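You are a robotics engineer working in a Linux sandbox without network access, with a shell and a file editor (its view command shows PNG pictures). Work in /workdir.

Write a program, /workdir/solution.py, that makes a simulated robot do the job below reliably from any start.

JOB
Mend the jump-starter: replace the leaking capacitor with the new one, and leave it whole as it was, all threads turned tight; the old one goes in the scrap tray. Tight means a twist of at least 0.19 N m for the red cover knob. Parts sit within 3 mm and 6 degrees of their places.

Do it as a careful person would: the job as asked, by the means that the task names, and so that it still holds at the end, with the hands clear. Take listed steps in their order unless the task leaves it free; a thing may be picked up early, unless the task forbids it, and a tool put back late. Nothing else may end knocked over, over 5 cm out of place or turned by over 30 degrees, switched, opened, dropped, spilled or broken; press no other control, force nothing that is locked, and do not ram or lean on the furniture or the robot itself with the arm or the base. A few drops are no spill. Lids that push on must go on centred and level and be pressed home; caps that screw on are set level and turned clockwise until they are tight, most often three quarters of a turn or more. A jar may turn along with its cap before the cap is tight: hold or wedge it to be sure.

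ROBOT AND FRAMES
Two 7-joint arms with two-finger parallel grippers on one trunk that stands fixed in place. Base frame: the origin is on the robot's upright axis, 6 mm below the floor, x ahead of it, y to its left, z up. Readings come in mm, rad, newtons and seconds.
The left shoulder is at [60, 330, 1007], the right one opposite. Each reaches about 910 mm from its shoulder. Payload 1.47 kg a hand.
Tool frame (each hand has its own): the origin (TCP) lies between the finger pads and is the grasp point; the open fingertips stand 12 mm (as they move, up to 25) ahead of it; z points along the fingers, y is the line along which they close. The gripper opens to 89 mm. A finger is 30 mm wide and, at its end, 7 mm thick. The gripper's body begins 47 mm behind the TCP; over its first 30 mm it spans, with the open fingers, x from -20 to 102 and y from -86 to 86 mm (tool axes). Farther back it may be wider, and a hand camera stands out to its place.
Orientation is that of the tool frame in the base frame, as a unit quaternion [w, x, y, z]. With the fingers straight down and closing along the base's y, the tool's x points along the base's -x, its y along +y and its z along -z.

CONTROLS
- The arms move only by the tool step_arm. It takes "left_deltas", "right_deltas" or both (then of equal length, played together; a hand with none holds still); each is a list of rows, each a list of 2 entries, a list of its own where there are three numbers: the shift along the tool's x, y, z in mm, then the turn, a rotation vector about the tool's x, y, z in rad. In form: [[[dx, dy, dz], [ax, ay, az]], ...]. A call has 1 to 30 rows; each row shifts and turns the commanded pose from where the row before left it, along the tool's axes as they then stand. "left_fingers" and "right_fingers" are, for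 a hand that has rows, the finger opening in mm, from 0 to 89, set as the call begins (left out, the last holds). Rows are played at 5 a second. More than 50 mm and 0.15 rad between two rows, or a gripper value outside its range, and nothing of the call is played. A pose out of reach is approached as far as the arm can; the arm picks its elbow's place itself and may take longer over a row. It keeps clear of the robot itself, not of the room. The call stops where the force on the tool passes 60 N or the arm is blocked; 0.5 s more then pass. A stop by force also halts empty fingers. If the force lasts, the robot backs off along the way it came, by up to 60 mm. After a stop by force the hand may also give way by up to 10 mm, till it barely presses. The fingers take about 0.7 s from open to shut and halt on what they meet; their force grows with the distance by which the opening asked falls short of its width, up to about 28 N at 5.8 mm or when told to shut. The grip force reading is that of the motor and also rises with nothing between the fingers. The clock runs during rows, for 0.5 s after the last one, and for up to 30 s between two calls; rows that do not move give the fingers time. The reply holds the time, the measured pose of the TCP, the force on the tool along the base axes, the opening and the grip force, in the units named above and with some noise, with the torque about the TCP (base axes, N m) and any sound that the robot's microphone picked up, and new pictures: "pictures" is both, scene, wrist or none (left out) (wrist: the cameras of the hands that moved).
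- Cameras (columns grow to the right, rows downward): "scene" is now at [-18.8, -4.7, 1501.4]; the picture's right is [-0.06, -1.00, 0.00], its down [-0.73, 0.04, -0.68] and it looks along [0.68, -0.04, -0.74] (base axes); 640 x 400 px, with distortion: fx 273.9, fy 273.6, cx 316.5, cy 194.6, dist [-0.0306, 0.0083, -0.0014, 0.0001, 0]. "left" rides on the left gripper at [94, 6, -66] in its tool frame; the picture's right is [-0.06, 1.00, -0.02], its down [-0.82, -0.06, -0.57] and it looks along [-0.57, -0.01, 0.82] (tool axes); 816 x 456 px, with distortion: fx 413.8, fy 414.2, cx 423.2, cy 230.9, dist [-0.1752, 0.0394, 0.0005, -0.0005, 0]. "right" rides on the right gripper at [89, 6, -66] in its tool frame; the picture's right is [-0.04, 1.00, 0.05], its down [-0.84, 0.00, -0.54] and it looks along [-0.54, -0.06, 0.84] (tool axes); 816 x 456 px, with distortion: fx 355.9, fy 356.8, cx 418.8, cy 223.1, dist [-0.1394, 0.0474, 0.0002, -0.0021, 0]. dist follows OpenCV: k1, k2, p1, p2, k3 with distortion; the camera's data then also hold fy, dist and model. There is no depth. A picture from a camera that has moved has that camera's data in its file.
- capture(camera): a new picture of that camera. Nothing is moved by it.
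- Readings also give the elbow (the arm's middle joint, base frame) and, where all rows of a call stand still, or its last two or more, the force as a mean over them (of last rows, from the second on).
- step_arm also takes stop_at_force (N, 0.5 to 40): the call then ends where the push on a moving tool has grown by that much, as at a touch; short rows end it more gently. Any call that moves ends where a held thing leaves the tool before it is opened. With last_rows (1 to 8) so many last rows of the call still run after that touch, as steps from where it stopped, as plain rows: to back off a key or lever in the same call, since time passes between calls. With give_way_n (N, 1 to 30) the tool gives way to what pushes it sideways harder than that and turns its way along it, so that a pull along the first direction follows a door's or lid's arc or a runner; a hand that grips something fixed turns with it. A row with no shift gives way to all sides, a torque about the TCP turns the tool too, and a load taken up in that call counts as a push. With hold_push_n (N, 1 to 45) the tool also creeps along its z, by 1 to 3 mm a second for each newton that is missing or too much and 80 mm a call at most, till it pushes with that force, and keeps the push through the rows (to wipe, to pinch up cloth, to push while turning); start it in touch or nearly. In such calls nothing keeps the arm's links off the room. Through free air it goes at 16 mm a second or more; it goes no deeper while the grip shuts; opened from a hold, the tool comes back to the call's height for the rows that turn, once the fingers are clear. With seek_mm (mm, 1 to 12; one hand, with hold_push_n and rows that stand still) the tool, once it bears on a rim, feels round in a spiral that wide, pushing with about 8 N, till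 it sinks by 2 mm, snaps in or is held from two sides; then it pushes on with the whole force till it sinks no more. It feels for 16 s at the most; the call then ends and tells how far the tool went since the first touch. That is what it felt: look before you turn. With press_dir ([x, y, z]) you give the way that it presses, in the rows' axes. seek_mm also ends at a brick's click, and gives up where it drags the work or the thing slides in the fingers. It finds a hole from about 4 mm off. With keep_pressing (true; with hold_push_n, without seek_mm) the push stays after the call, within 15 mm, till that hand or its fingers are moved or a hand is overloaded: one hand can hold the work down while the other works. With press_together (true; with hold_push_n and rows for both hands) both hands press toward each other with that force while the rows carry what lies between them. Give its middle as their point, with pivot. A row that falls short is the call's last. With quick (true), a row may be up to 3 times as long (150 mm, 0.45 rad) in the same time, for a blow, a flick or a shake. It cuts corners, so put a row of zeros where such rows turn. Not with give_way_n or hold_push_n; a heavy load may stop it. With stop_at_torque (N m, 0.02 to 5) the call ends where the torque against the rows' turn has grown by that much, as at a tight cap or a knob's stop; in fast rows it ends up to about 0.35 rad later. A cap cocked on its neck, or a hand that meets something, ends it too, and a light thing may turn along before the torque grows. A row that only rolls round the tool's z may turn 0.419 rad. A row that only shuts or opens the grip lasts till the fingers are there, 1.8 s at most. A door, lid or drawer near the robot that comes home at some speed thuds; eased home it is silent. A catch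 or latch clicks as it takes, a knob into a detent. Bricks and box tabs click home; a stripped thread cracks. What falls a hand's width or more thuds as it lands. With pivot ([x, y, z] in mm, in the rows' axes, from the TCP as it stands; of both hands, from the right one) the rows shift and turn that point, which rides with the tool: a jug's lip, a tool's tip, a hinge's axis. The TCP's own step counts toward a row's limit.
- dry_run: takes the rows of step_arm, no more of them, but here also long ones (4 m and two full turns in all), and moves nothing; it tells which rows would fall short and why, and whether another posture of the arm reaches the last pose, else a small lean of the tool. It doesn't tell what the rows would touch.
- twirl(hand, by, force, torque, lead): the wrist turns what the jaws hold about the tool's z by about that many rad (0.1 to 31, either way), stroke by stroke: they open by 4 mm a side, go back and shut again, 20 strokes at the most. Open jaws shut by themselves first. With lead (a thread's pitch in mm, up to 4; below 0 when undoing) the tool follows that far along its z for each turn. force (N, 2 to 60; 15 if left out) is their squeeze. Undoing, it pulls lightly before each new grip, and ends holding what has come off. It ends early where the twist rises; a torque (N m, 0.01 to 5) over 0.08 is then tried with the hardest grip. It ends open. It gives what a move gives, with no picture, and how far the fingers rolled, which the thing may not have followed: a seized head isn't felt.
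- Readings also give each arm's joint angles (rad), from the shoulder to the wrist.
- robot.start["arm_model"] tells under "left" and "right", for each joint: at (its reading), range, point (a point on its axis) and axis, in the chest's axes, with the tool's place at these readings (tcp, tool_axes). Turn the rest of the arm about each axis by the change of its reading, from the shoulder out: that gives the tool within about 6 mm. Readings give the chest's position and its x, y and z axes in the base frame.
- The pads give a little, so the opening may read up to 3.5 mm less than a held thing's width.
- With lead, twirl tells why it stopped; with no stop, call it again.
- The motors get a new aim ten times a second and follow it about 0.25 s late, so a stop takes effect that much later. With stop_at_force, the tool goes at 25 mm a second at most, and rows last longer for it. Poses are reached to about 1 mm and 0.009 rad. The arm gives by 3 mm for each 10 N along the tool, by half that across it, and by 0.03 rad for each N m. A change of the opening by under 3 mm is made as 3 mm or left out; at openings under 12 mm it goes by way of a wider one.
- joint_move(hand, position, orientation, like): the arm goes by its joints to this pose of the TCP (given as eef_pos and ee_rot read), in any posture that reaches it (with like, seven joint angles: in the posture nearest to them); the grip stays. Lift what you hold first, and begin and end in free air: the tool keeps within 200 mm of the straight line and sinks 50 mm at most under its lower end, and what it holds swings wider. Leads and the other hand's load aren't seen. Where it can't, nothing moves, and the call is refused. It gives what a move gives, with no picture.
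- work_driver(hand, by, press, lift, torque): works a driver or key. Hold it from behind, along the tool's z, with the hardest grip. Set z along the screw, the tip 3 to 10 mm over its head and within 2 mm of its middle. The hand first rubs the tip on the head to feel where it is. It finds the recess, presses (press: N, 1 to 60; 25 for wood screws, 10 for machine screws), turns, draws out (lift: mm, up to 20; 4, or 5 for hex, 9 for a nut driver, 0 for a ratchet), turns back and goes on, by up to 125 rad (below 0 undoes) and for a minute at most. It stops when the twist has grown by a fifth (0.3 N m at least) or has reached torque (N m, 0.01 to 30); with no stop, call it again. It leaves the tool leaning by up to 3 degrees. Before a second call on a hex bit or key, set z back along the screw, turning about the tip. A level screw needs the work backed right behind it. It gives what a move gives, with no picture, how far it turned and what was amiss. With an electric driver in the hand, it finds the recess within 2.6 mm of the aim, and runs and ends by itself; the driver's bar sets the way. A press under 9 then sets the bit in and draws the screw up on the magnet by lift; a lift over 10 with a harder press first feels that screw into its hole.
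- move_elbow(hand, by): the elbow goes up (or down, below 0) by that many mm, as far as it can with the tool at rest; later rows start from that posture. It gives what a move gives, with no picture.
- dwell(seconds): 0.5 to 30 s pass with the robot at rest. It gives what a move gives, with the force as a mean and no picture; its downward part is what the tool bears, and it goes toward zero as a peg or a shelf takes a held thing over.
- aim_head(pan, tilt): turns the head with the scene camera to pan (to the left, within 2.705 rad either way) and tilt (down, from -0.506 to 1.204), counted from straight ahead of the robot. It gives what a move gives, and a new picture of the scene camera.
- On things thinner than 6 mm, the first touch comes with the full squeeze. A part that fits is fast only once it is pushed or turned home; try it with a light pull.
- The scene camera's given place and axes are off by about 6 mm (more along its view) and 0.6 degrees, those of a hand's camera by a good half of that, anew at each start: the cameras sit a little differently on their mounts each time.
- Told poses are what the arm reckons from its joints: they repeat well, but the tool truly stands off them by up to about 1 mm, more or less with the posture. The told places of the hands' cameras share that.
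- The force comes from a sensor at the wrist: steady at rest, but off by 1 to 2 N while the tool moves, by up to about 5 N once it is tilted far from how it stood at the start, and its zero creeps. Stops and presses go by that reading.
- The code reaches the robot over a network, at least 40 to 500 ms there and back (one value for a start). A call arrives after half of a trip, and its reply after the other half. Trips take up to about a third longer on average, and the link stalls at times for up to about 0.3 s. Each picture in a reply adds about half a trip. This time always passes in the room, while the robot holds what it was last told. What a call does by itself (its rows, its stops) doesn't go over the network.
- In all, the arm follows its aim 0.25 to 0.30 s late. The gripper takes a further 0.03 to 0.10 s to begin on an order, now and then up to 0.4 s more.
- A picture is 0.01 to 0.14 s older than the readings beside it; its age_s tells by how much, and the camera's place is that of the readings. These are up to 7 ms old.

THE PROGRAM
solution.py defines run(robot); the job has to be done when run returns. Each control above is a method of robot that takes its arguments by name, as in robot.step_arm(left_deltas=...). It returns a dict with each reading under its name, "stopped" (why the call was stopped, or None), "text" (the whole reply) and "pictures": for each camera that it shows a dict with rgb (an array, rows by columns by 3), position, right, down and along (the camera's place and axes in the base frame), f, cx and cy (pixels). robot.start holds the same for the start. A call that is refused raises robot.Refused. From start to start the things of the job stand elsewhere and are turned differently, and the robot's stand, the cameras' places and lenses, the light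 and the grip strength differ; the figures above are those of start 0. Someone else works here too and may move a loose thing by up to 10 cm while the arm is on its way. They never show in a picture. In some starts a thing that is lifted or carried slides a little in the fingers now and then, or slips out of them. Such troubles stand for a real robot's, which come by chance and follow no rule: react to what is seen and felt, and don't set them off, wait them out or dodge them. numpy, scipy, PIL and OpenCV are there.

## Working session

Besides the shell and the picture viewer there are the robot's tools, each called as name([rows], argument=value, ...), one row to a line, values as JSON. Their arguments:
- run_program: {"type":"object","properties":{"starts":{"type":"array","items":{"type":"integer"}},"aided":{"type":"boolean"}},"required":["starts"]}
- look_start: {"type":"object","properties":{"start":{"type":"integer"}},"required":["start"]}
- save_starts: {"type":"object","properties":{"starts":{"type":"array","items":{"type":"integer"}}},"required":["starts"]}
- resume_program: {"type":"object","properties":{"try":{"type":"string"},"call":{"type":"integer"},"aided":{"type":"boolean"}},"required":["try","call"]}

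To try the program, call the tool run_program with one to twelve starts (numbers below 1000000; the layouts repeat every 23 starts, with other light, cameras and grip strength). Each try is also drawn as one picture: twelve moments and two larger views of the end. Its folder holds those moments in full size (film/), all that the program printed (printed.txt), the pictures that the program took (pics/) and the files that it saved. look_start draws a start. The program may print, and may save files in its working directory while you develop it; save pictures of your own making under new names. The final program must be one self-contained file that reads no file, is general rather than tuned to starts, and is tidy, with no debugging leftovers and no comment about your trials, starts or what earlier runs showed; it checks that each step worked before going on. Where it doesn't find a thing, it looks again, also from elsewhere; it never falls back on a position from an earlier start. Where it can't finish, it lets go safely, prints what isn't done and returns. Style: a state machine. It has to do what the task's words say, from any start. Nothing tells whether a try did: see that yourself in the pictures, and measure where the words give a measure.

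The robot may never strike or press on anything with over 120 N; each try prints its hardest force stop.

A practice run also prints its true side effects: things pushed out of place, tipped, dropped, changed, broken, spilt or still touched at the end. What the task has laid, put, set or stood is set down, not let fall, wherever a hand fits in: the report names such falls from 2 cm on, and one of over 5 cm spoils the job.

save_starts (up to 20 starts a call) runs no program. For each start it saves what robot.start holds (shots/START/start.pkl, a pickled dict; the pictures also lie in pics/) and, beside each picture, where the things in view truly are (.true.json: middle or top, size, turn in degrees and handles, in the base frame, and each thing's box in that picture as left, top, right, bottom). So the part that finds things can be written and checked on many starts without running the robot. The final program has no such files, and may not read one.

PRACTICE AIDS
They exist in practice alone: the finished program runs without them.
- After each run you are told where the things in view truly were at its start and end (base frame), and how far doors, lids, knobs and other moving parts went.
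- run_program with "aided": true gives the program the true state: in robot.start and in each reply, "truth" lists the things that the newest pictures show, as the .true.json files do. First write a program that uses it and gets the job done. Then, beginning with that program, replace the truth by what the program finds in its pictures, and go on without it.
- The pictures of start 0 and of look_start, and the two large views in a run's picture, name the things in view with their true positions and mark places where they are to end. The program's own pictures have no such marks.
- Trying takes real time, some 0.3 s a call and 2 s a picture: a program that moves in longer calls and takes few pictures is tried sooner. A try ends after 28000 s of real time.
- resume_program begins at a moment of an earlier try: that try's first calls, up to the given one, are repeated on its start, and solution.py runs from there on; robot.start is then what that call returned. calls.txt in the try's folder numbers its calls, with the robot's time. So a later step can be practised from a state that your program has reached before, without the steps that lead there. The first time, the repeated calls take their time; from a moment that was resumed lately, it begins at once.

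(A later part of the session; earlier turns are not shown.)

```bash
cd /workdir && cat src/c_vision.py src/d_things.py
```

```text
# ---------------------------------------------------------------- seeing

class Camera:
    """What is learnt about a hand camera: its error on the mount and its colour cast."""

    def __init__(self):
        self.mount = np.zeros(6)    # shift and turn in the camera's axes
        self.gain = np.ones(3, np.float32)


class View:
    """An undistorted picture. The fingers, and what they hold, are blanked out."""

    def __init__(self, picture, camera, hidden=()):
        self.camera = camera
        self.told = (np.array(picture["position"], float),
                     np.array([picture["right"], picture["down"], picture["along"]], float).T)
        height, width = picture["rgb"].shape[:2]
        size = (int(1.25 * width), int(1.15 * height))
        self.focal, self.middle = picture["f"], np.array(size) / 2
        lens = [[picture["f"], 0, picture["cx"]], [0, picture.get("fy", picture["f"]), picture["cy"]], [0, 0, 1]]
        ideal = [[self.focal, 0, self.middle[0]], [0, self.focal, self.middle[1]], [0, 0, 1]]
        grid = cv2.initUndistortRectifyMap(np.array(lens), np.array(picture.get("dist", [0] * 5), float), None,
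                                           np.array(ideal), size, cv2.CV_32FC1)
        smooth = cv2.GaussianBlur(np.asarray(picture["rgb"], np.float32), (0, 0), 0.8)
        self.raw = cv2.remap(smooth, *grid, cv2.INTER_LINEAR, borderValue=(np.nan,) * 3)
        blank = np.pad(np.zeros((size[1] - 2, size[0] - 2), np.uint8), 1, constant_values=1)
        for corners in hidden:
            hull = cv2.convexHull(self.project(corners).astype(np.int32))
            cv2.fillConvexPoly(blank, hull, 1)
            cv2.polylines(blank, [hull], True, 1, 12)
        self.raw[blank > 0] = np.nan
        self.develop()

    def develop(self):
        """Makes two maps a colour: tone for exact edges, and share, which ignores brightness."""
        red, green, blue = np.moveaxis(self.raw * self.camera.gain, -1, 0)
        light = (red + green) / 2 + 10
        self.tone = {"red": red - 0.75 * green, "teal": green - red, "dark": -light}
        self.share = {"red": np.clip(3.5 * (red - green) / light - 0.3, 0, 1),
                      "teal": np.clip(3.5 * (np.minimum(green, 1.25 * blue) - red) / light - 0.3, 0, 1),
                      "brass": np.clip(4 * (green - blue) / (red + 10) - 0.5, 0, 1),
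                      "dark": -2.2 * np.log(light + 1.5 * np.maximum(red - 1.1 * green, 0))}

    def frame(self, mount=None):
        mount = self.camera.mount if mount is None else mount
        position, axes = self.told
        return position + axes @ mount[:3], axes @ cv2.Rodrigues(mount[3:])[0]

    @property
    def eye(self):
        return self.frame()[0]

    def project(self, points, mount=None):
        position, axes = self.frame(mount)
        return self.to_pixels((points - position) @ axes)

    def to_pixels(self, seen):
        return seen[..., :2] * (self.focal / np.maximum(seen[..., 2:], 5)) + self.middle.astype(seen.dtype)

    @staticmethod
    def read(image, pixels):
        column = np.clip(pixels[..., 0] + 0.5, 0, image.shape[1] - 1).astype(np.int32)
        row = np.clip(pixels[..., 1] + 0.5, 0, image.shape[0] - 1).astype(np.int32)
        return image[row, column]

    def outward(self, points, tangents):
        run = self.project(points + 0.2 * tangents) - self.project(points)
        return run[:, ::-1] * [-1, 1] / (np.linalg.norm(run, axis=1, keepdims=True) + 1e-9)


@dataclass(frozen=True)
class Solid:
    """A convex part of a thing. Without a colour it only hides other parts; an inlay is a gap in the colour."""
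    corners: np.ndarray
    colour: str = None
    name: str = ""
    inlay: bool = False


def box(half, low, high):
    return np.array([(x, y, z) for x in (-half[0], half[0]) for y in (-half[1], half[1]) for z in (low, high)])


def drum(radius, low, high, x=0.0):
    angles = np.arange(36) * 10 * DEG
    return np.array([(x + radius * np.cos(a), radius * np.sin(a), z) for a in angles for z in (low, high)])


@dataclass(frozen=True)
class Thing:
    """Solids, the uppermost first, with the place of their frame and the blocks that may hide them."""
    solids: tuple
    origin: np.ndarray
    yaw: float = 0.0
    scale: float = 1.0
    among: tuple = ()

    def place(self, points):
        return self.origin + self.scale * np.asarray(points, float) @ turn_z(self.yaw).T

    def moved(self, shift, turn=0.0):
        return replace(self, origin=self.origin + shift, yaw=self.yaw + turn)

    def outlines(self, view, count=60):
        """Yields each coloured solid with points and tangents, in the thing's frame, of its unhidden outline."""
        eye = (view.eye - self.origin) @ turn_z(self.yaw) / self.scale

        def flat(points):
            return (100 * (points[:, :2] - eye[:2]) / np.maximum(eye[2] - points[:, 2:], 1)).astype(np.float32)

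        screens = []
        for solid in self.solids:
            loop = solid.corners[cv2.convexHull(flat(solid.corners), returnPoints=False)[:, 0]]
            if solid.colour:
                sides = np.roll(loop, -1, 0) - loop
                lengths = np.linalg.norm(sides, axis=1)
                ends = np.cumsum(lengths)
                total = int(count * np.sqrt(ends[-1] / 200))
                stations = (np.arange(total) + 0.5) * ends[-1] / total
                index = np.searchsorted(ends, stations)
                tangents = sides[index] / lengths[index, None]
                points = loop[index] + tangents * (stations - ends[index] + lengths[index])[:, None]
                free = np.array([solid.inlay or all(cv2.pointPolygonTest(s, spot, True) < -1.5 for s in screens)
                                 for spot in flat(points).tolist()])
                rays = self.place(points + np.linspace(0.02, 0.7, 30)[:, None, None] * (eye - points))
                for block in self.among:
                    free &= block.distance(rays).min(0) > 0
                yield solid, points[free], tangents[free] * (-1 if solid.inlay else 1)
            screens.append(flat(loop))


def contrast(thing, views, shifts, width):
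    """For each shift of the thing, how well its outlines part its colours from the ground, from 0 to 1."""
    found, seen, wanted = np.zeros(len(shifts)), np.zeros(len(shifts)), 0
    for view in views:
        position, axes = view.frame()
        for solid, points, tangents in thing.outlines(view, 30):
            points = thing.place(points)
            local = (points - position) @ axes
            outward = view.outward(points, tangents @ turn_z(thing.yaw).T)
            across = (outward * width * view.focal / np.maximum(local[:, 2:], 50)).astype(np.float32)
            pixels = view.to_pixels(local.astype(np.float32) + (shifts @ axes).astype(np.float32)[:, None])
            share = view.share[solid.colour]
            step = view.read(share, pixels - across) - view.read(share, pixels + across)
            found += np.nansum(np.clip(step, 0, 1), axis=1)
            seen += np.isfinite(step).sum(axis=1)
            wanted += len(points)
    return found / np.maximum(seen, 0.6 * wanted / np.sqrt(len(views)) + 1e-9)


def level_grid(reach_x, reach_y, pitch):
    xs, ys = (pitch * np.arange(-(reach // pitch), reach // pitch + 1) for reach in (reach_x, reach_y))
    return np.stack(np.meshgrid(xs, ys, [0.0], indexing="ij"), -1).reshape(-1, 3)


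def search(thing, views, spread, turn=0.0):
    """The best place within a spread and a turn of the given one, from coarse to fine, with its contrast."""
    best = 0.0
    for pitch, width in ((3.0, 4.0), (1.2, 1.5)):
        shifts = level_grid(spread, spread, pitch)
        turns = np.linspace(-turn, turn, 1 + 2 * int(np.ceil(turn * 60 / pitch)))
        scores = np.array([contrast(thing.moved(0, angle), views, shifts, width) for angle in turns])
        scores -= 0.015 * np.linalg.norm(shifts, axis=1) / spread
        angle, shift = np.unravel_index(scores.argmax(), scores.shape)
        thing, best = thing.moved(shifts[shift], turns[angle]), max(best, scores.max())
        spread, turn = 2 * pitch, min(turn, pitch / 60)
    return best, thing


@dataclass(frozen=True)
class Edges:
    """Outline points of a solid with the picture edges that belong to them."""
    view: View
    solid: Solid
    points: np.ndarray
    pixels: np.ndarray
    outward: np.ndarray
    in_view: int

    def errors(self, thing, mount=None):
        return ((self.view.project(thing.place(self.points), mount) - self.pixels) * self.outward).sum(1)


def find_edges(thing, views, within):
    """The sharpest edges of the right colour within so many mm of the thing's outlines."""
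    found = []
    for view in views:
        reach = max(3, round(within * view.focal / np.linalg.norm(thing.origin - view.eye)))
        offsets = np.arange(-reach - 2, reach + 3)
        for solid, points, tangents in thing.outlines(view):
            pixels = view.project(thing.place(points))
            outward = view.outward(thing.place(points), tangents @ turn_z(thing.yaw).T)
            line = pixels[:, None] + offsets[:, None] * outward[:, None]
            tone = ndimage.map_coordinates(view.tone[solid.colour], line.T[::-1], order=1, cval=np.nan).T
            rim = view.project(thing.place(points * [1, 1, 0] + UP * solid.corners[:, 2].max()))
            wall = ((pixels - rim) * outward).sum(1)    # a wall that is seen narrow blurs into its rim
            valid = np.isfinite(tone).all(1) & ((wall < 1) | (wall > min(reach, 5) + 3))
            drop = np.nan_to_num(tone[:, :-2] - tone[:, 2:])
            best = drop[:, 1:-1].argmax(1) + 1
            before, peak, after = (drop[np.arange(len(drop)), best + k] for k in (-1, 0, 1))
            good = valid & (peak > 6) & (peak >= np.maximum(before, after))
            offset = offsets[best + 1] + 0.5 * (after - before) / np.maximum(2 * peak - before - after, 1e-3)
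            found.append(Edges(view, solid, points[good], (pixels + offset[:, None] * outward)[good],
                               outward[good], int(valid.sum())))
    return found


def support(thing, views, name=None):
    """The share of the thing's outlines, or of one solid's, that lies on picture edges."""
    edges = [e for e in find_edges(thing, views, 1.5) if name in (None, e.solid.name)]
    return sum((np.abs(e.errors(thing)) < 2.5).sum() for e in edges) / max(sum(e.in_view for e in edges), 20)


def damped(errors, scale):
    """Errors reshaped so that least squares pays little heed to those far over the scale."""
    return np.sign(errors) * np.sqrt(np.log1p((errors / scale) ** 2))


def refine(thing, views):
    """Shifts and turns the thing on the bench till its outlines lie on the picture edges."""
    for within in (2.5, 1.2):
        edges, start = find_edges(thing, views, within), thing

        def nudged(x):
            return start.moved([x[0], x[1], 0], x[2] * DEG)

        def errors(x):
            return np.concatenate([damped(e.errors(nudged(x)), within) for e in edges] + [x / 5])

        thing = nudged(least_squares(errors, np.zeros(3)).x)
    return thing


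def match(thing, views, spread, turn=0.0):
    """The thing at its best place within a spread and a turn, and how like it the pictures are there, up to 1."""
    score, found = search(thing, views, spread, turn)
    found = refine(found, views)
    return (score + support(found, views)) / 2, found


def calibrate(thing, views, stages):
    """Fits the thing's place, height and size together with the mounts of the cameras that saw it."""
    cameras = list({id(view.camera): view.camera for view in views}.values())
    doubt = np.array([2.5, 2.5, 4.0, 0.005, 0.005, 0.005])
    for within in stages:
        edges, start = find_edges(thing, views, within), thing

        def unpack(x):
            fitted = replace(start.moved(x[:3], x[3] * DEG), scale=start.scale * (1 + x[4] / 100))
            return fitted, x[5:5 + 6 * len(cameras)].reshape(-1, 6) * doubt, x[-3 * len(views):].reshape(-1, 3)

        def errors(x):
            fitted, mounts, slack = unpack(x)
            rows = [e.errors(fitted, mounts[cameras.index(e.view.camera)]
                             + np.pad(0.3 * slack[views.index(e.view)], (0, 3))) for e in edges]
            return np.concatenate([0.5 * damped(row, within) for row in rows] + [x[:5] / 30, x[5:]])

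        guess = np.concatenate([np.zeros(5), *(c.mount / doubt for c in cameras), np.zeros(3 * len(views))])
        thing, mounts, _ = unpack(least_squares(errors, guess, method="lm", ftol=1e-4).x)
        for camera, mount in zip(cameras, mounts):
            camera.mount = mount
    return thing


# ---------------------------------------------------------------- the things of the job

# Proportions of the jump-starter at scale 1: x along the case from its middle, z from the bench.
STUD_X = (68.0, -68.0)
SEAT_X = (41.4, 0.0, -41.4)
SEAT_Z, LEDGE_Z, COVER_Z, STUD_Z, KNOB_Z = 17.0, 39.9, 82.9, 93.0, 97.0
CASE_HALF = (89.9, 38.85)
COVER_HALF = (81.05, 24.5)


@dataclass(frozen=True)
class Kind:
    """Shape of a loose part, from the middle of its underside."""
    solids: tuple
    half: tuple
    radius: float
    height: float
    alike: float          # the likeness from which it counts as seen
    tips: float = 0.0     # height of the fingertips in a grasp
    depth: float = 0.0    # how far it has to be lifted to come out of the jump-starter
    sole: str = None      # the colour by which its underside differs from its top

    @property
    def width(self):
        return 2 * (self.half[1] + self.radius)

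    @property
    def base(self):
        """Points all over the rectangle that it stands in."""
        long, wide = np.add(self.half, self.radius)
        return np.array([(x, y, 0) for x in np.linspace(-long, long, 9) for y in (-wide, 0, wide)])

    @property
    def is_round(self):
        return self.half[0] == 0

    def on_side(self):
        """The shape of a round part that lies with its top toward x."""
        body = self.solids[0]
        body = replace(body, corners=(body.corners - body.corners.mean(0))[:, ::-1] + UP * self.radius)
        return replace(self, solids=(body,), half=(self.height / 2, self.radius), radius=0,
                       height=2 * self.radius, tips=1.5)

    def on_head(self):
        body = self.solids[0]
        return replace(self, solids=(replace(body, corners=UP * self.height - body.corners),), tips=1.5)


KNOB = Kind((Solid(drum(12.9, 4, 14), "red"),), (0, 0), 13, 14, alike=0.68, tips=3, sole="brass")
COVER = Kind((*(Solid(drum(4.6, 43, 43.01, x), "dark") for x in STUD_X), Solid(box(COVER_HALF, 0, 43), "dark")),
             COVER_HALF, 0, 43, alike=0.68, tips=15, depth=STUD_Z - LEDGE_Z)
CAPACITOR = Kind((Solid(drum(16.4, 0, 58), "teal", "can"), Solid(drum(13.2, 59.4, 59.41), "teal", "top", inlay=True)),
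                 (0, 0), 16.5, 60, alike=0.45, tips=31, depth=LEDGE_Z - SEAT_Z, sole="teal")
LEAKING = replace(CAPACITOR, sole=None,
                  solids=(Solid(drum(16.6, 0, 59), "dark"), Solid(drum(4.4, 60, 60.01), "dark", inlay=True)))
TRAY = Kind((Solid(box((47, 62), 0, 28), "red"),), (38, 53), 10, 29, alike=0.55)

BENCH_PITCH = 3.0
BENCH = (level_grid(231, 441, BENCH_PITCH) + [670, 0, 0]).reshape(155, -1, 3)    # all that the hands can reach


def on_grid(values, points):
    """What a map over the bench grid holds at these points."""
    index = np.round((points - BENCH[0, 0])[..., :2] / BENCH_PITCH).astype(int)
    index = np.clip(index, 0, np.array(values.shape) - 1)
    return values[index[..., 0], index[..., 1]]


def device_solids(knob_rises, covered=True, sound_seats=()):
    """The jump-starter with knobs so far up these studs, and with its cover or with its capacitors bare."""
    knobs = [Solid(KNOB.solids[0].corners + [STUD_X[stud], 0, COVER_Z + rise], "red", f"knob {stud}")
             for stud, rise in knob_rises.items()]
    if covered:
        upper = [Solid(box(COVER_HALF, LEDGE_Z, COVER_Z), "dark", "cover")]
    else:
        top = CAPACITOR.solids[1]
        upper = [replace(top, corners=top.corners + [SEAT_X[seat], 0, SEAT_Z]) for seat in sound_seats]
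        upper += [Solid(drum(17, LEDGE_Z, SEAT_Z + CAPACITOR.height, x)) for x in SEAT_X]
    return (*knobs, *upper, Solid(box(CASE_HALF, SEAT_Z, LEDGE_Z), "red", "case"))


def showing_only(thing, *names):
    return replace(thing, solids=tuple(s if s.name.startswith(names) else replace(s, colour=None)
                                       for s in thing.solids))


def blobs(views, colour, z, size, count, allowed=True):
    """Places on the level z where the views show a patch of this colour and about this size."""
    total, seen = 0.0, 0.5
    sigma = size / 3.5 / BENCH_PITCH
    for view in views:
        share = view.read(view.share[colour], view.project(BENCH + UP * z))
        valid = np.isfinite(share).astype(np.float32)
        inner, outer = (cv2.GaussianBlur(np.nan_to_num(share), (0, 0), s) / (cv2.GaussianBlur(valid, (0, 0), s) + 1e-3)
                        for s in (sigma, 2 * sigma))
        total, seen = total + valid * (inner - outer), seen + valid
    score = np.where(allowed, total / seen, 0)
    peaks = (score == ndimage.maximum_filter(score, 7)) & (score > 0.01)
    return BENCH[peaks][np.argsort(-score[peaks])[:count]]


def find_device(views):
    """The closed jump-starter on a bench of unknown height: two red knobs with the rest between them."""
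    solids, guesses = device_solids({0: 0.0, 1: 0.0}), []
    for z in np.arange(815.0, 876.0, 15.0):
        spots = blobs(views, "red", z - 4, 28, 14)
        for left in spots:
            for right in spots:
                scale = np.linalg.norm(left - right) / np.ptp(STUD_X)
                if 0.9 < scale < 1.25 and left[1] - right[1] > abs(left[0] - right[0]):
                    guess = Thing(solids, at_height((left + right) / 2, z - KNOB_Z * scale),
                                  np.arctan2(left[1] - right[1], left[0] - right[0]), scale)
                    fit = np.mean([contrast(guess, [view], level_grid(6, 6, 3.0), 4).max() for view in views])
                    guesses.append((fit, guess))
    for _, guess in sorted(guesses, key=lambda pair: -pair[0])[:3]:
        device = fit_device(guess, views)
        if min(support(device, views, solid.name) for solid in solids) > 0.6:
            return device
        for view in views:
            view.camera.mount = np.zeros(6)
    return None


def fit_device(device, views):
    rough = calibrate(showing_only(device, "knob"), views, (8, 4))
    return calibrate(replace(rough, solids=device.solids), views, (3, 1.5, 1))


def mat_colour(view, device):
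    """The colour of the mat round the jump-starter, or None where this view does not show it."""
    beside = Block(device.origin, np.multiply(CASE_HALF, device.scale), device.yaw).beside(BENCH)
    colours = view.read(view.raw, view.project(BENCH[(beside > 15) & (beside < 70)] + UP * device.origin[2]))
    colours = colours[np.isfinite(colours).all(1)]
    return np.median(colours, axis=0) if len(colours) > 500 else None


def balance_colours(views, device):
    """Takes out each camera's colour cast, so that the mat is grey."""
    samples = [(view.camera, mat_colour(view, device)) for view in views]
    for view in views:
        casts = [colour / colour.mean() for camera, colour in samples if camera is view.camera and colour is not None]
        if casts:
            view.camera.gain = (1 / np.median(casts, axis=0)).astype(np.float32)
        view.develop()


def mat_room(views, device):
    """For each point of the bench grid, how far inside the mat it lies."""
    votes, seen = 0, 0
    for view in views:
        mat = mat_colour(view, device)
        if mat is not None:
            ratio = view.read(view.raw, view.project(BENCH + UP * device.origin[2])) / mat
            light = ratio.mean(-1)
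            green = (2 * ratio[..., 1] - ratio[..., 0] - ratio[..., 2]) / (light + 0.01)
            votes = votes + ((np.ptp(ratio, axis=-1) < 0.3 * light) & (green < 0.16) & (abs(light - 0.9) < 0.45))
            seen = seen + np.isfinite(light)
    patches, _ = ndimage.label(ndimage.binary_opening(votes > 0.3 * seen, iterations=2))
    largest = np.argwhere(patches == np.bincount(patches[patches > 0], minlength=1).argmax())
    inside = cv2.fillConvexPoly(np.zeros(patches.shape, np.uint8), cv2.convexHull(largest[:, ::-1].astype(np.int32)), 1)
    return BENCH_PITCH * ndimage.distance_transform_edt(np.pad(inside, 1))[1:-1, 1:-1]


def matches_on_level(kind, views, z, scale, allowed, among):
    """Yields likenesses and places of what looks like a part that stands on the level z."""
    for spot in blobs(views, kind.solids[0].colour, z + 0.6 * kind.height * scale, kind.width * scale,
                      6 if kind.is_round else 4, allowed):
        guess = Thing(kind.solids, at_height(spot, z), 0.0, scale, among)
        yield match(guess, views, 15 + 1.3 * abs(kind.half[0] - kind.half[1]), 0.0 if kind.is_round else 90 * DEG)
```

```bash
cd /workdir && cat src/e_place.py
```

```text
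# ---------------------------------------------------------------- the workplace

class Part:
    def __init__(self, name, upright):
        self.name = name
        self.upright, self.on_side, self.on_head = upright, upright.on_side(), upright.on_head()
        self.kind = upright    # its shape as it lies now
        self.thing = None      # where it lies loose; None while it is fitted, held or lost
        self.yaw = 0.0         # how it was turned when it was lost
        self.astray = False    # it has fallen or was missed, and may lie in any way
        self.rise = 0.0        # of a fitted knob: how far it stands up its thread

    @property
    def block(self):
        return block_of(self.kind, self.thing)

    @property
    def place(self):
        if not self.thing:
            raise Trouble(f"the {self.name} is not to be seen")
        return self.thing

    def lose(self, yaw):
        self.kind, self.thing, self.yaw = self.upright, None, yaw


def block_of(kind, thing):
    return Block(thing.place([0, 0, kind.height]), np.multiply(kind.half, thing.scale), thing.yaw,
                 kind.radius * thing.scale, hollow=kind is TRAY)


class Workplace:
    """What is known about the things on the bench."""

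    def __init__(self, case, views):
        self.case = case
        self.room = mat_room(views, case)
        self.knobs = [Part("left knob", KNOB), Part("right knob", KNOB)]
        self.cover = Part("cover", COVER)
        self.old = Part("leaking capacitor", LEAKING)
        self.new = Part("new capacitor", CAPACITOR)
        self.tray = Part("scrap tray", TRAY)
        self.parts = [self.tray, self.new, self.cover, *self.knobs, self.old]
        self.fitted = {self.cover, self.old, *self.knobs}
        self.seat = None

    @property
    def scale(self):
        return self.case.scale

    @property
    def bench_z(self):
        return self.case.origin[2]

    @property
    def free_z(self):
        """Over this height nothing is in the way."""
        return self.bench_z + KNOB_Z * self.scale + 12

    @property
    def loose(self):
        return [part for part in self.parts if part.thing]

    @property
    def strays(self):
        """The parts gone astray that are still needed upright."""
        return [part for part in (self.new, self.cover, *self.knobs) if part.astray]

    @property
    def device(self):
        rises = {stud: knob.rise / self.scale for stud, knob in enumerate(self.knobs) if knob in self.fitted}
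        sound = [seat for seat in range(len(SEAT_X)) if seat != self.seat]
        return replace(self.case, solids=device_solids(rises, self.cover in self.fitted, sound),
                       among=tuple(part.block for part in self.loose))

    def in_case(self, kind, x, z):
        return replace(self.case, solids=kind.solids, origin=self.case.place([x, 0, z]), among=())

    def home(self, part):
        """The part where it belongs in the jump-starter."""
        if part in self.knobs:
            return self.in_case(KNOB, STUD_X[self.knobs.index(part)], COVER_Z + part.rise / self.scale)
        if part is self.cover:
            return self.in_case(COVER, 0, LEDGE_Z)
        return self.in_case(part.upright, SEAT_X[self.seat], SEAT_Z)

    def blocks(self, *without):
        """All that stands on the bench, but for some parts."""
        case = self.case
        blocks = [Block(case.place([0, 0, LEDGE_Z]), np.multiply(CASE_HALF, case.scale), case.yaw, 3)]
        blocks += [Block(case.place([x, 0, STUD_Z]), radius=3) for x in STUD_X]
        blocks += [block_of(CAPACITOR, self.in_case(CAPACITOR, x, SEAT_Z))
                   for seat, x in enumerate(SEAT_X) if seat != self.seat]
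        blocks += [block_of(part.kind, self.home(part)) for part in self.fitted - set(without)
                   if part is not self.old or self.seat is not None]
        return (*blocks, *(part.block for part in self.loose if part not in without))

    def obstacles(self, *without):
        """The blocks with the bench, and with room for the leaflet that leans back behind the work."""
        blocks = self.blocks()
        back = max(b.top[0] + b.radius + np.abs(turn_z(b.yaw)[0, :2]) @ b.half for b in blocks) + 20
        stairs = [Block(np.array([back + run + 500, 0, self.bench_z + 2 * run + 40]), (500, 900))
                  for run in range(0, 100, 20)]
        return (*self.blocks(*without), *stairs, Block(self.case.origin - 2 * UP, (900, 900)))

    def free_places(self, part, near):
        """Yields the part at places on the mat with room for the fingers, the nearest first."""
        blocks = self.blocks(part)
        if part is not self.cover and self.cover in self.fitted:
            blocks += tuple(block_of(COVER, place)
                            for place in islice(self.free_places(self.cover, self.case.origin), 1))
        spots = BENCH[::2, ::2].reshape(-1, 3) + UP * self.bench_z
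        ranked = []
        for turn in (0,) if part.kind.is_round else np.array([0, 15, -15, 90, -90]) * DEG:
            points = spots[:, None] + self.scale * part.kind.base @ turn_z(self.case.yaw + turn).T
            apart = np.min([block.beside(points).min(1) for block in blocks], axis=0)
            inside = on_grid(self.room, points).min(1)
            fit = (apart > 22) & (inside > 4) & (points[..., 0].max(1) < self.case.origin[0] + 25)
            fit &= points[..., 1].min(1) > self.tray.place.origin[1] - 20
            cost = (np.linalg.norm(spots[:, :2] - near[:2], axis=1) + 30 * abs(turn)
                    + 6 * np.maximum(32 - apart, 0) + np.maximum(50 - inside, 0) ** 2 / 25)
            ranked += [(c, turn, tuple(spot)) for c, spot in zip(cost[fit], spots[fit])]
        for _, turn, spot in sorted(ranked):
            yield Thing(part.kind.solids, np.array(spot), self.case.yaw + turn, self.scale)

    def interim_places(self, part, kind):
        """Yields places, turned all ways, where the part can lie for a moment in this shape, the roomiest first."""
        blocks = self.blocks(part)
        spots = BENCH[::3, ::3].reshape(-1, 3) + UP * self.bench_z
        room = np.min([on_grid(self.room, spots) - 5] + [block.beside(spots) for block in blocks], axis=0)
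        fit = (room > 22) & (spots[:, 0] < self.case.origin[0] + 40) & (spots[:, 1] > self.tray.place.origin[1])
        for spot, turn in product(spots[fit][np.argsort(-room[fit])], AROUND):
            place = Thing(kind.solids, spot, turn - 90 * DEG, self.scale)
            if min(block.beside(place.place(kind.base)).min() for block in blocks) > 5:
                yield place
        if kind is part.upright and self.cover.thing:
            yield from (Thing(kind.solids, self.cover.block.top, turn - 90 * DEG, self.scale) for turn in AROUND)

    def sight_case(self, views, spread=12, turn=8 * DEG):
        """Brings the place of the case up to date. Tells whether it was seen."""
        device = self.device
        score, found = search(device, views, spread, turn)
        if np.linalg.norm(found.origin - device.origin) < 2.5 and abs(found.yaw - device.yaw) < 2 * DEG:
            found = device
        found = refine(showing_only(found, "case", "knob", "top"), views)
        seen = score > 0.25 and support(found, views, "case") > 0.6
        if seen:
            self.case = found
        return seen

    def sight_part(self, part, views):
        """Brings the place of a loose part up to date. Tells whether it was seen."""
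        guess = replace(part.thing, among=self.blocks(part))
        likeness, found = match(guess, views, 15, 0.0 if part.kind.is_round else 8 * DEG)
        if likeness > part.kind.alike:
            part.thing = found
        return likeness > part.kind.alike

    def off_home(self, part, views):
        """How far from its place in the jump-starter a part is seen."""
        home = replace(self.home(part), among=() if part is self.cover else self.blocks(self.old, self.new))
        likeness, seen = match(home, views, 15)
        return np.linalg.norm(seen.origin - home.origin) if likeness > 0.58 else np.inf

    def sight_fallen(self, part, views):
        """Finds out from views all round where a round part lies, and on which face."""
        guess = replace(part.thing, among=self.blocks(part))
        (likeness, thing), kind = max(
            ((match(replace(guess, solids=kind.solids), views, 33, 0.0 if kind.is_round else 90 * DEG), kind)
             for kind in (part.upright, part.on_side, part.on_head)), key=lambda sighting: sighting[0][0])
        if likeness < kind.alike:
            raise Trouble(f"the {part.name} is not where it was")

        def shows_sole(view, face):
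            return np.nan_to_num(view.read(view.share[kind.sole], view.project(thing.place(face)))).mean() > 0.4

        length, ring = part.upright.height, drum(5.8, 0, 0)
        if kind.is_round:
            kind = part.on_head if sum(shows_sole(view, ring + UP * length) for view in views) > 1 else part.upright
        else:
            end, view = max((((view.eye - thing.origin) @ turn_z(thing.yaw)[:, 0], view) for view in views),
                            key=lambda pair: abs(pair[0]))
            if shows_sole(view, ring[:, ::-1] + [np.sign(end) * length / 2, 0, kind.height / 2]) == (end > 0):
                thing = thing.moved(0, np.pi)
        part.kind, part.thing = kind, replace(thing, solids=kind.solids)

    def footings(self, part):
        """The levels on which a part may have come to lie, each with its extent on the bench grid."""
        blocks = self.blocks(*([self.tray] if part is self.old else []))
        area = self.room > 0
        if part.astray and self.tray.thing:    # what lies beyond the tray belongs to other work
            area &= BENCH[..., 1] > self.tray.thing.origin[1] - 55
        yield self.bench_z, np.all([area] + [block.beside(BENCH) > 3 for block in blocks], axis=0)
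        if part in self.knobs and self.cover in self.fitted:
            cover = block_of(COVER, self.home(self.cover))
            yield cover.top[2], np.all([cover.beside(BENCH) < 5] + [
                block_of(KNOB, self.home(knob)).beside(BENCH) > 5 for knob in self.fitted & set(self.knobs)], axis=0)

    def find_loose(self, part, views):
        """Looks for a part wherever nothing else stands. Tells whether it was seen."""
        best, scale = part.upright.alike, 1.0 if part is self.tray else self.scale
        kinds = (part.upright, part.on_side) if part.astray and part.upright.is_round else (part.upright,)
        for kind, (z, allowed) in product(kinds, self.footings(part)):
            for likeness, thing in matches_on_level(kind, views, z, scale, allowed, self.blocks()):
                if likeness > best and on_grid(allowed, thing.place(0.4 * kind.base)).all():
                    yaw = part.yaw + wrap(2 * (thing.yaw - part.yaw)) / 2
                    best, part.kind, part.thing = likeness, kind, replace(thing, yaw=yaw)
            if best > 0.8:
                break
        return best > part.upright.alike

    def take_stock(self, views):
        """Finds again all that is not fitted, since it may have been moved. Returns the parts not seen."""
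        moved = {part: (part.kind, part.thing) for part in self.loose if not self.sight_part(part, views)}
        for part in moved:
            part.lose(part.thing.yaw)
        missed = [part for part in self.parts
                  if not part.thing and part not in self.fitted and not self.find_loose(part, views)]
        for part in moved.keys() & missed:
            part.kind, part.thing = moved[part]
        return missed

    @property
    def scrapped(self):
        return bool(self.old.thing and self.tray.thing and self.tray.block.beside(self.old.thing.origin) < -10)
```

```bash
cd /workdir && cat src/f_hands.py
```

```text
# ---------------------------------------------------------------- handling

LEANS = np.arange(0, 37, 4) * DEG
AROUND = np.array(sorted(range(-150, 151, 15), key=abs)) * DEG
QUARTER_TURN = (-20 * DEG, 70 * DEG)    # leans of a hand before and after it turns a part over
FINGER_ROOM = 16.0    # how much wider than a part the fingers open


@dataclass(frozen=True)
class Hold:
    """A part in a hand: its underside lies so far ahead of the pads, along the heading, and below them."""
    arm: Arm
    part: Part
    ahead: float
    below: float
    width: float
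    lean: float
    turn: float = 0.0    # from the part's yaw to the hand's heading

    def pose_for(self, place, like):
        """The pose that has the part at this place, with the heading of another pose if that is free."""
        heading = like.heading if self.part.kind.is_round else place.yaw + self.turn
        return Pose(place.origin - turn_z(heading) @ [self.ahead, 0, -self.below], heading, self.lean)

    def thing(self, scale):
        pose = self.arm.measured
        return Thing(self.part.kind.solids, pose.point + turn_z(pose.heading) @ [self.ahead, 0, -self.below],
                     pose.heading - self.turn, scale)


def following(pose, before, after):
    """The pose carried along with a thing that was seen at another place."""
    turn = after.yaw - before.yaw
    return Pose(after.origin + turn_z(turn) @ (pose.point - before.origin), pose.heading + turn, pose.lean)


class Hands:
    """Looking, reaching, picking up and setting down."""

    def __init__(self, link):
        self.link = link
        self.arms = [Arm(link, "left"), Arm(link, "right")]
        self.cameras = {arm: Camera() for arm in self.arms}
        self.work = None

    @property
    def hold(self):
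        return self.arms[0].hold or self.arms[1].hold

    # Looking

    def look(self, arm):
        picture = self.link.call("capture", camera=arm.side)["pictures"][arm.side]
        tcp, axes = arm.tool
        hidden = [tcp + hull @ axes.T for hull in finger_hulls(arm.gap)]
        if arm.hold:
            held = arm.hold.thing(self.work.scale)
            hidden += [held.place(solid.corners) for solid in held.solids]
        return View(picture, self.cameras[arm], hidden)

    def overview(self, x, z, lean):
        """Pictures of the whole bench from above."""
        views = []
        for arm in reversed(self.arms):
            for y in (230.0, 50.0):
                self.travel(arm, arm.drawn_in(Pose(np.array([x, y * arm.sign, z]), 0.0, lean)), fingers=89, settle=1)
                views.append(self.look(arm))
        return views

    def look_at(self, arm, target, heading, lean=0.0, height=70.0, **options):
        """A picture with the target near its middle, from this high over it or higher."""
        pose = Pose(target, heading, max(lean, 0.0))
        height = max(height, self.carry_z(pose) - target[2])
        eye, ray = pose.axes @ [92, 0, -78], pose.axes @ [-0.56, 0, 0.83]
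        pose = pose.shifted(at_height(ray * (eye[2] + height) / ray[2] - eye, height))
        self.travel(arm, arm.drawn_in(pose), settle=1, **options)
        return self.look(arm)

    def sight_case(self, view):
        if not self.work.sight_case([view]):
            raise Trouble("the jump-starter is not where it was")

    def sight_part(self, part, view):
        if not self.work.sight_part(part, [view]):
            raise Trouble(f"the {part.name} is not where it was")

    def sight_fallen(self, part):
        middle = part.place.origin
        arm = self.nearest_arm(middle)
        self.work.sight_fallen(part, [self.look_at(arm, middle, arm.bearing(middle) + roll * DEG * arm.sign, fingers=89)
                                      for roll in (150, -90, -150)])

    # Planning

    def opening(self, kind, room=FINGER_ROOM):
        return kind.width * self.work.scale + room

    def grasp(self, arm, kind, place, lean, obstacles, turn=0.0, centred=True):
        """The best pose of this lean in which the arm can hold and lift a part at a place, or None."""
        tips = place.place([0, 0, kind.tips])
        outline = hand_outline(self.opening(kind))
        headings, offsets = [place.yaw + turn], [(0, 0, 0)]
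        if kind.is_round:
            headings += [place.yaw + turn + np.pi, *(arm.bearing(tips) + AROUND)]
        if not centred:
            offsets = product(np.array([0, 0.5, -0.5, 1, -1]) * (8 + 0.7 * max(kind.half[0] - 10, 0)), (0, 5, -5), (0,))
        best, most = None, 2.5
        for offset, heading in product(offsets, headings):
            pose = Pose.with_tips_at(tips + turn_z(heading) @ offset, heading, lean)
            if arm.reaches(pose) and arm.reaches(pose.raised(self.work.free_z - place.origin[2])):
                room = min(clearance(pose, outline, obstacles), 14 if centred else 6)
                if room > most + 0.5:
                    best, most = pose, room
        return best

    def arms_for(self, point):
        return sorted(self.arms, key=lambda arm: np.linalg.norm(point - arm.shoulder))

    def nearest_arm(self, point):
        return self.arms_for(point)[0]

    def ways(self, point):
        """Arms and leans to work at a point with, the most upright and nearest first."""
        return [(arm, lean) for lean in LEANS for arm in self.arms_for(point)]

    def plan_carry(self, part, source, target=None):
        """The arm with its pose for taking a part from the source to the target, or to any free place."""
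        obstacles = self.work.obstacles(part)
        turns = (0.0,) if part.kind.is_round else (0.0, np.pi)
        for centred, (arm, lean), turn in product((True, False), self.ways(source.origin), turns):
            pick = self.grasp(arm, part.kind, source, lean, obstacles, turn, centred)
            if pick and (self.grasp(arm, part.kind, target, lean, obstacles, turn) if target
                         else self.plan_parking(arm, part, pick, turn)):
                return arm, pick
        raise Trouble(f"no hand gets at the {part.name}")

    def plan_parking(self, arm, part, pose, turn=0.0):
        """A free place for the part, with the pose for setting it down there from this one, or None."""
        obstacles = self.work.obstacles(part)
        for place in islice(self.work.free_places(part, pose.point), 0, 1200, 3):
            easy = arm.reaches(Pose(at_height(place.origin, self.work.free_z + 60), arm.bearing(place.origin)))
            put = easy and self.grasp(arm, part.kind, place, pose.lean, obstacles, turn)
            if put:
                return place, put
        return None

    def plan_putting(self, place):
        """The pose that has the held part at this place."""
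        hold = self.hold
        put = self.grasp(hold.arm, hold.part.kind, place, hold.lean, self.work.obstacles(), hold.turn)
        if not put:
            raise Trouble(f"the {hold.arm.side} hand does not get the {hold.part.name} to its place")
        return hold.pose_for(place, put)

    def plan_landing(self, arm, part):
        """A place for the part after a quarter turn, with the pose in which the hand lies low there, across its arm."""
        kind = part.upright if part.kind is part.on_side else part.on_side
        outline, obstacles = hand_outline(self.opening(kind)), self.work.obstacles(part)
        for place in self.work.interim_places(part, kind):
            low = Pose.with_tips_at(place.place([0, 0, max(kind.height / 2 - 18, 0)]), place.yaw, QUARTER_TURN[1])
            if (65 * DEG < arm.sign * (arm.bearing(low.point) - low.heading) < 100 * DEG
                    and all(arm.reaches(replace(low.raised(130), lean=lean)) for lean in (0.0, low.lean))
                    and clearance(low.raised(3), outline, obstacles) > 4):
                return place, low
        raise Trouble(f"there is no room to turn the {part.name} over")

    # Moving

    def carry_z(self, pose):
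        """The lowest height at which a hand passes over everything."""
        if not self.work:
            return -np.inf
        hanging = Pose.with_tips_at(np.zeros(3), 0, pose.lean).point[2]
        return self.work.free_z + (max(hanging, self.hold.below) if self.hold else hanging)

    def rise(self, arm):
        if arm.pose.point[2] < self.carry_z(arm.pose) - 3:
            arm.move(arm.pose.at_height(self.carry_z(arm.pose)), step=20)
        if arm.pose.lean > 45 * DEG:    # rolling a hand that lies low would flip the wrist
            arm.move(replace(arm.pose, lean=0.0))

    def withdraw(self, arm):
        if np.linalg.norm(arm.pose.point - arm.rest.point) > 10:
            self.fly(arm, arm.rest)

    def travel(self, arm, goal, **options):
        """Has the other arm make way and goes to the goal, or to the lowest free height over it."""
        self.withdraw(self.arms[1 - self.arms.index(arm)])
        self.fly(arm, goal, **options)

    def fly(self, arm, goal, **options):
        self.rise(arm)
        goal = goal.at_height(max(goal.point[2], self.carry_z(goal)))
        for _ in range(3):
            straight = [arm.on_way_to(goal, share / 6) for share in range(1, 6)]
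            detour = [arm.drawn_in(pose) for pose in straight if not arm.reaches(pose)]
            stop = arm.move(*detour, goal, step=30 if self.hold else 45, **options)
            if not stop:
                return
        raise Trouble(f"the {arm.side} arm was held up: {stop}")

    def grips(self, arm, part):
        return abs(arm.gap - part.kind.width * self.work.scale) < 3.5

    def straddle(self, arm, grasp):
        """Lowers the open fingers round a part."""
        arm.reach(grasp.at_height(arm.pose.point[2]))
        arm.ease(grasp, settle=1)
        arm.reach(grasp)

    def shut_on(self, arm, part):
        arm.set_fingers(0)
        if not self.grips(arm, part):
            raise Trouble(f"the fingers missed the {part.name}")

    def take_hold(self, arm, part, place):
        """Shuts the fingers on a part at a place."""
        self.shut_on(arm, part)
        pose = arm.measured
        ahead, _, up = (place.origin - pose.point) @ turn_z(pose.heading)
        arm.hold = Hold(arm, part, ahead, -up, arm.gap, arm.pose.lean,
                        np.pi * round((pose.heading - place.yaw) / np.pi))
        part.thing = None

    def pick_up(self, part, arm, grasp):
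        """Takes a loose part, with a look from afar and one from close by."""
        planned = part.thing
        top = planned.place([0, 0, part.kind.height])
        self.sight_part(part, self.look_at(arm, top, grasp.heading, grasp.lean, 0 if part.kind.is_round else 90,
                                           fingers=self.opening(part.kind)))
        over = following(grasp.raised((part.kind.height - part.kind.tips) * planned.scale + 12), planned, part.thing)
        self.travel(arm, over)
        arm.ease(over, settle=1)
        self.sight_part(part, self.look(arm))
        self.straddle(arm, following(grasp, planned, part.thing))
        self.take_hold(arm, part, part.thing)

    def set_down(self, place, like):
        """Stands the held part at a place and lets go of it."""
        arm, part = self.hold.arm, self.hold.part
        pose = self.hold.pose_for(place, like)
        self.travel(arm, pose)
        arm.feel(pose.raised(9), 5)
        slack = part.kind.tips * place.scale + 4    # the part may have slid in the fingers, either way
        if not -slack < arm.touch_down(pose.point[2], beyond=slack + 2) < 25:
            raise Trouble(f"the {part.name} finds no footing")
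        part.thing = place
        self.let_go()

    def let_go(self):
        arm, part = self.hold.arm, self.hold.part
        arm.hold = None
        arm.set_fingers(self.opening(part.kind))
        self.rise(arm)

    def park(self):
        """Sets the held part down on a free place."""
        hold = self.hold
        plan = self.plan_parking(hold.arm, hold.part, replace(hold.arm.pose, lean=hold.lean), hold.turn)
        if not plan:
            raise Trouble(f"there is no free place for the {hold.part.name}")
        self.set_down(*plan)

    def set_aside(self, part):
        """Takes a loose part to a free place."""
        self.pick_up(part, *self.plan_carry(part, part.place))
        self.park()

    def within_reach(self, part, plan):
        """The result of a plan for a loose part. If there is none, the part is set aside first."""
        try:
            return plan()
        except Trouble:
            self.set_aside(part)
            return plan()

    def fetch(self, part, target):
        """Picks a loose part up so that it can go to the target."""
        self.pick_up(part, *self.within_reach(part, lambda: self.plan_carry(part, part.place, target)))

    def turn_over(self, part):
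        """Brings a fallen part from its head to its side or from there upright, or first to where that can be done."""
        arm, obstacles = self.arms[0], self.work.obstacles(part)

        def grasp(place):
            return self.grasp(arm, part.kind, place, QUARTER_TURN[0], obstacles)

        if grasp(part.place):
            place, low = self.plan_landing(arm, part)
            self.pick_up(part, arm, grasp(part.place))
            self.travel(arm, replace(low, lean=0.0))
            arm.move(low.at_height(arm.pose.point[2]), settle=1)
            arm.feel(low.raised(12), 5)
            arm.touch_down(low.point[2], beyond=15)
            part.thing = place
            self.let_go()
        else:
            place = next(filter(grasp, self.work.interim_places(part, part.kind)), None)
            if not place:
                raise Trouble(f"there is no room to turn the {part.name} over")
            self.fetch(part, place)
            self.set_down(place, self.plan_putting(place))

    def come_free(self):
        """Puts down what is carried, and takes both hands off the work."""
        if self.hold and self.hold.part in self.work.fitted:
            self.lower_and_let_go()
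        elif self.hold:
            self.park()
        for arm in self.arms:
            if arm.gap < 80 and arm.pose.point[2] < self.carry_z(arm.pose):
                arm.set_fingers(arm.gap + (FINGER_ROOM if arm.shut else 4))
        for arm in self.arms:
            self.withdraw(arm)

    def lower_and_let_go(self):
        """Lets go of the held part on whatever lies right under it."""
        arm = self.hold.arm
        arm.feel(arm.pose.at_height(self.work.bench_z + self.hold.below - 3), 4, step=3)
        self.let_go()
```

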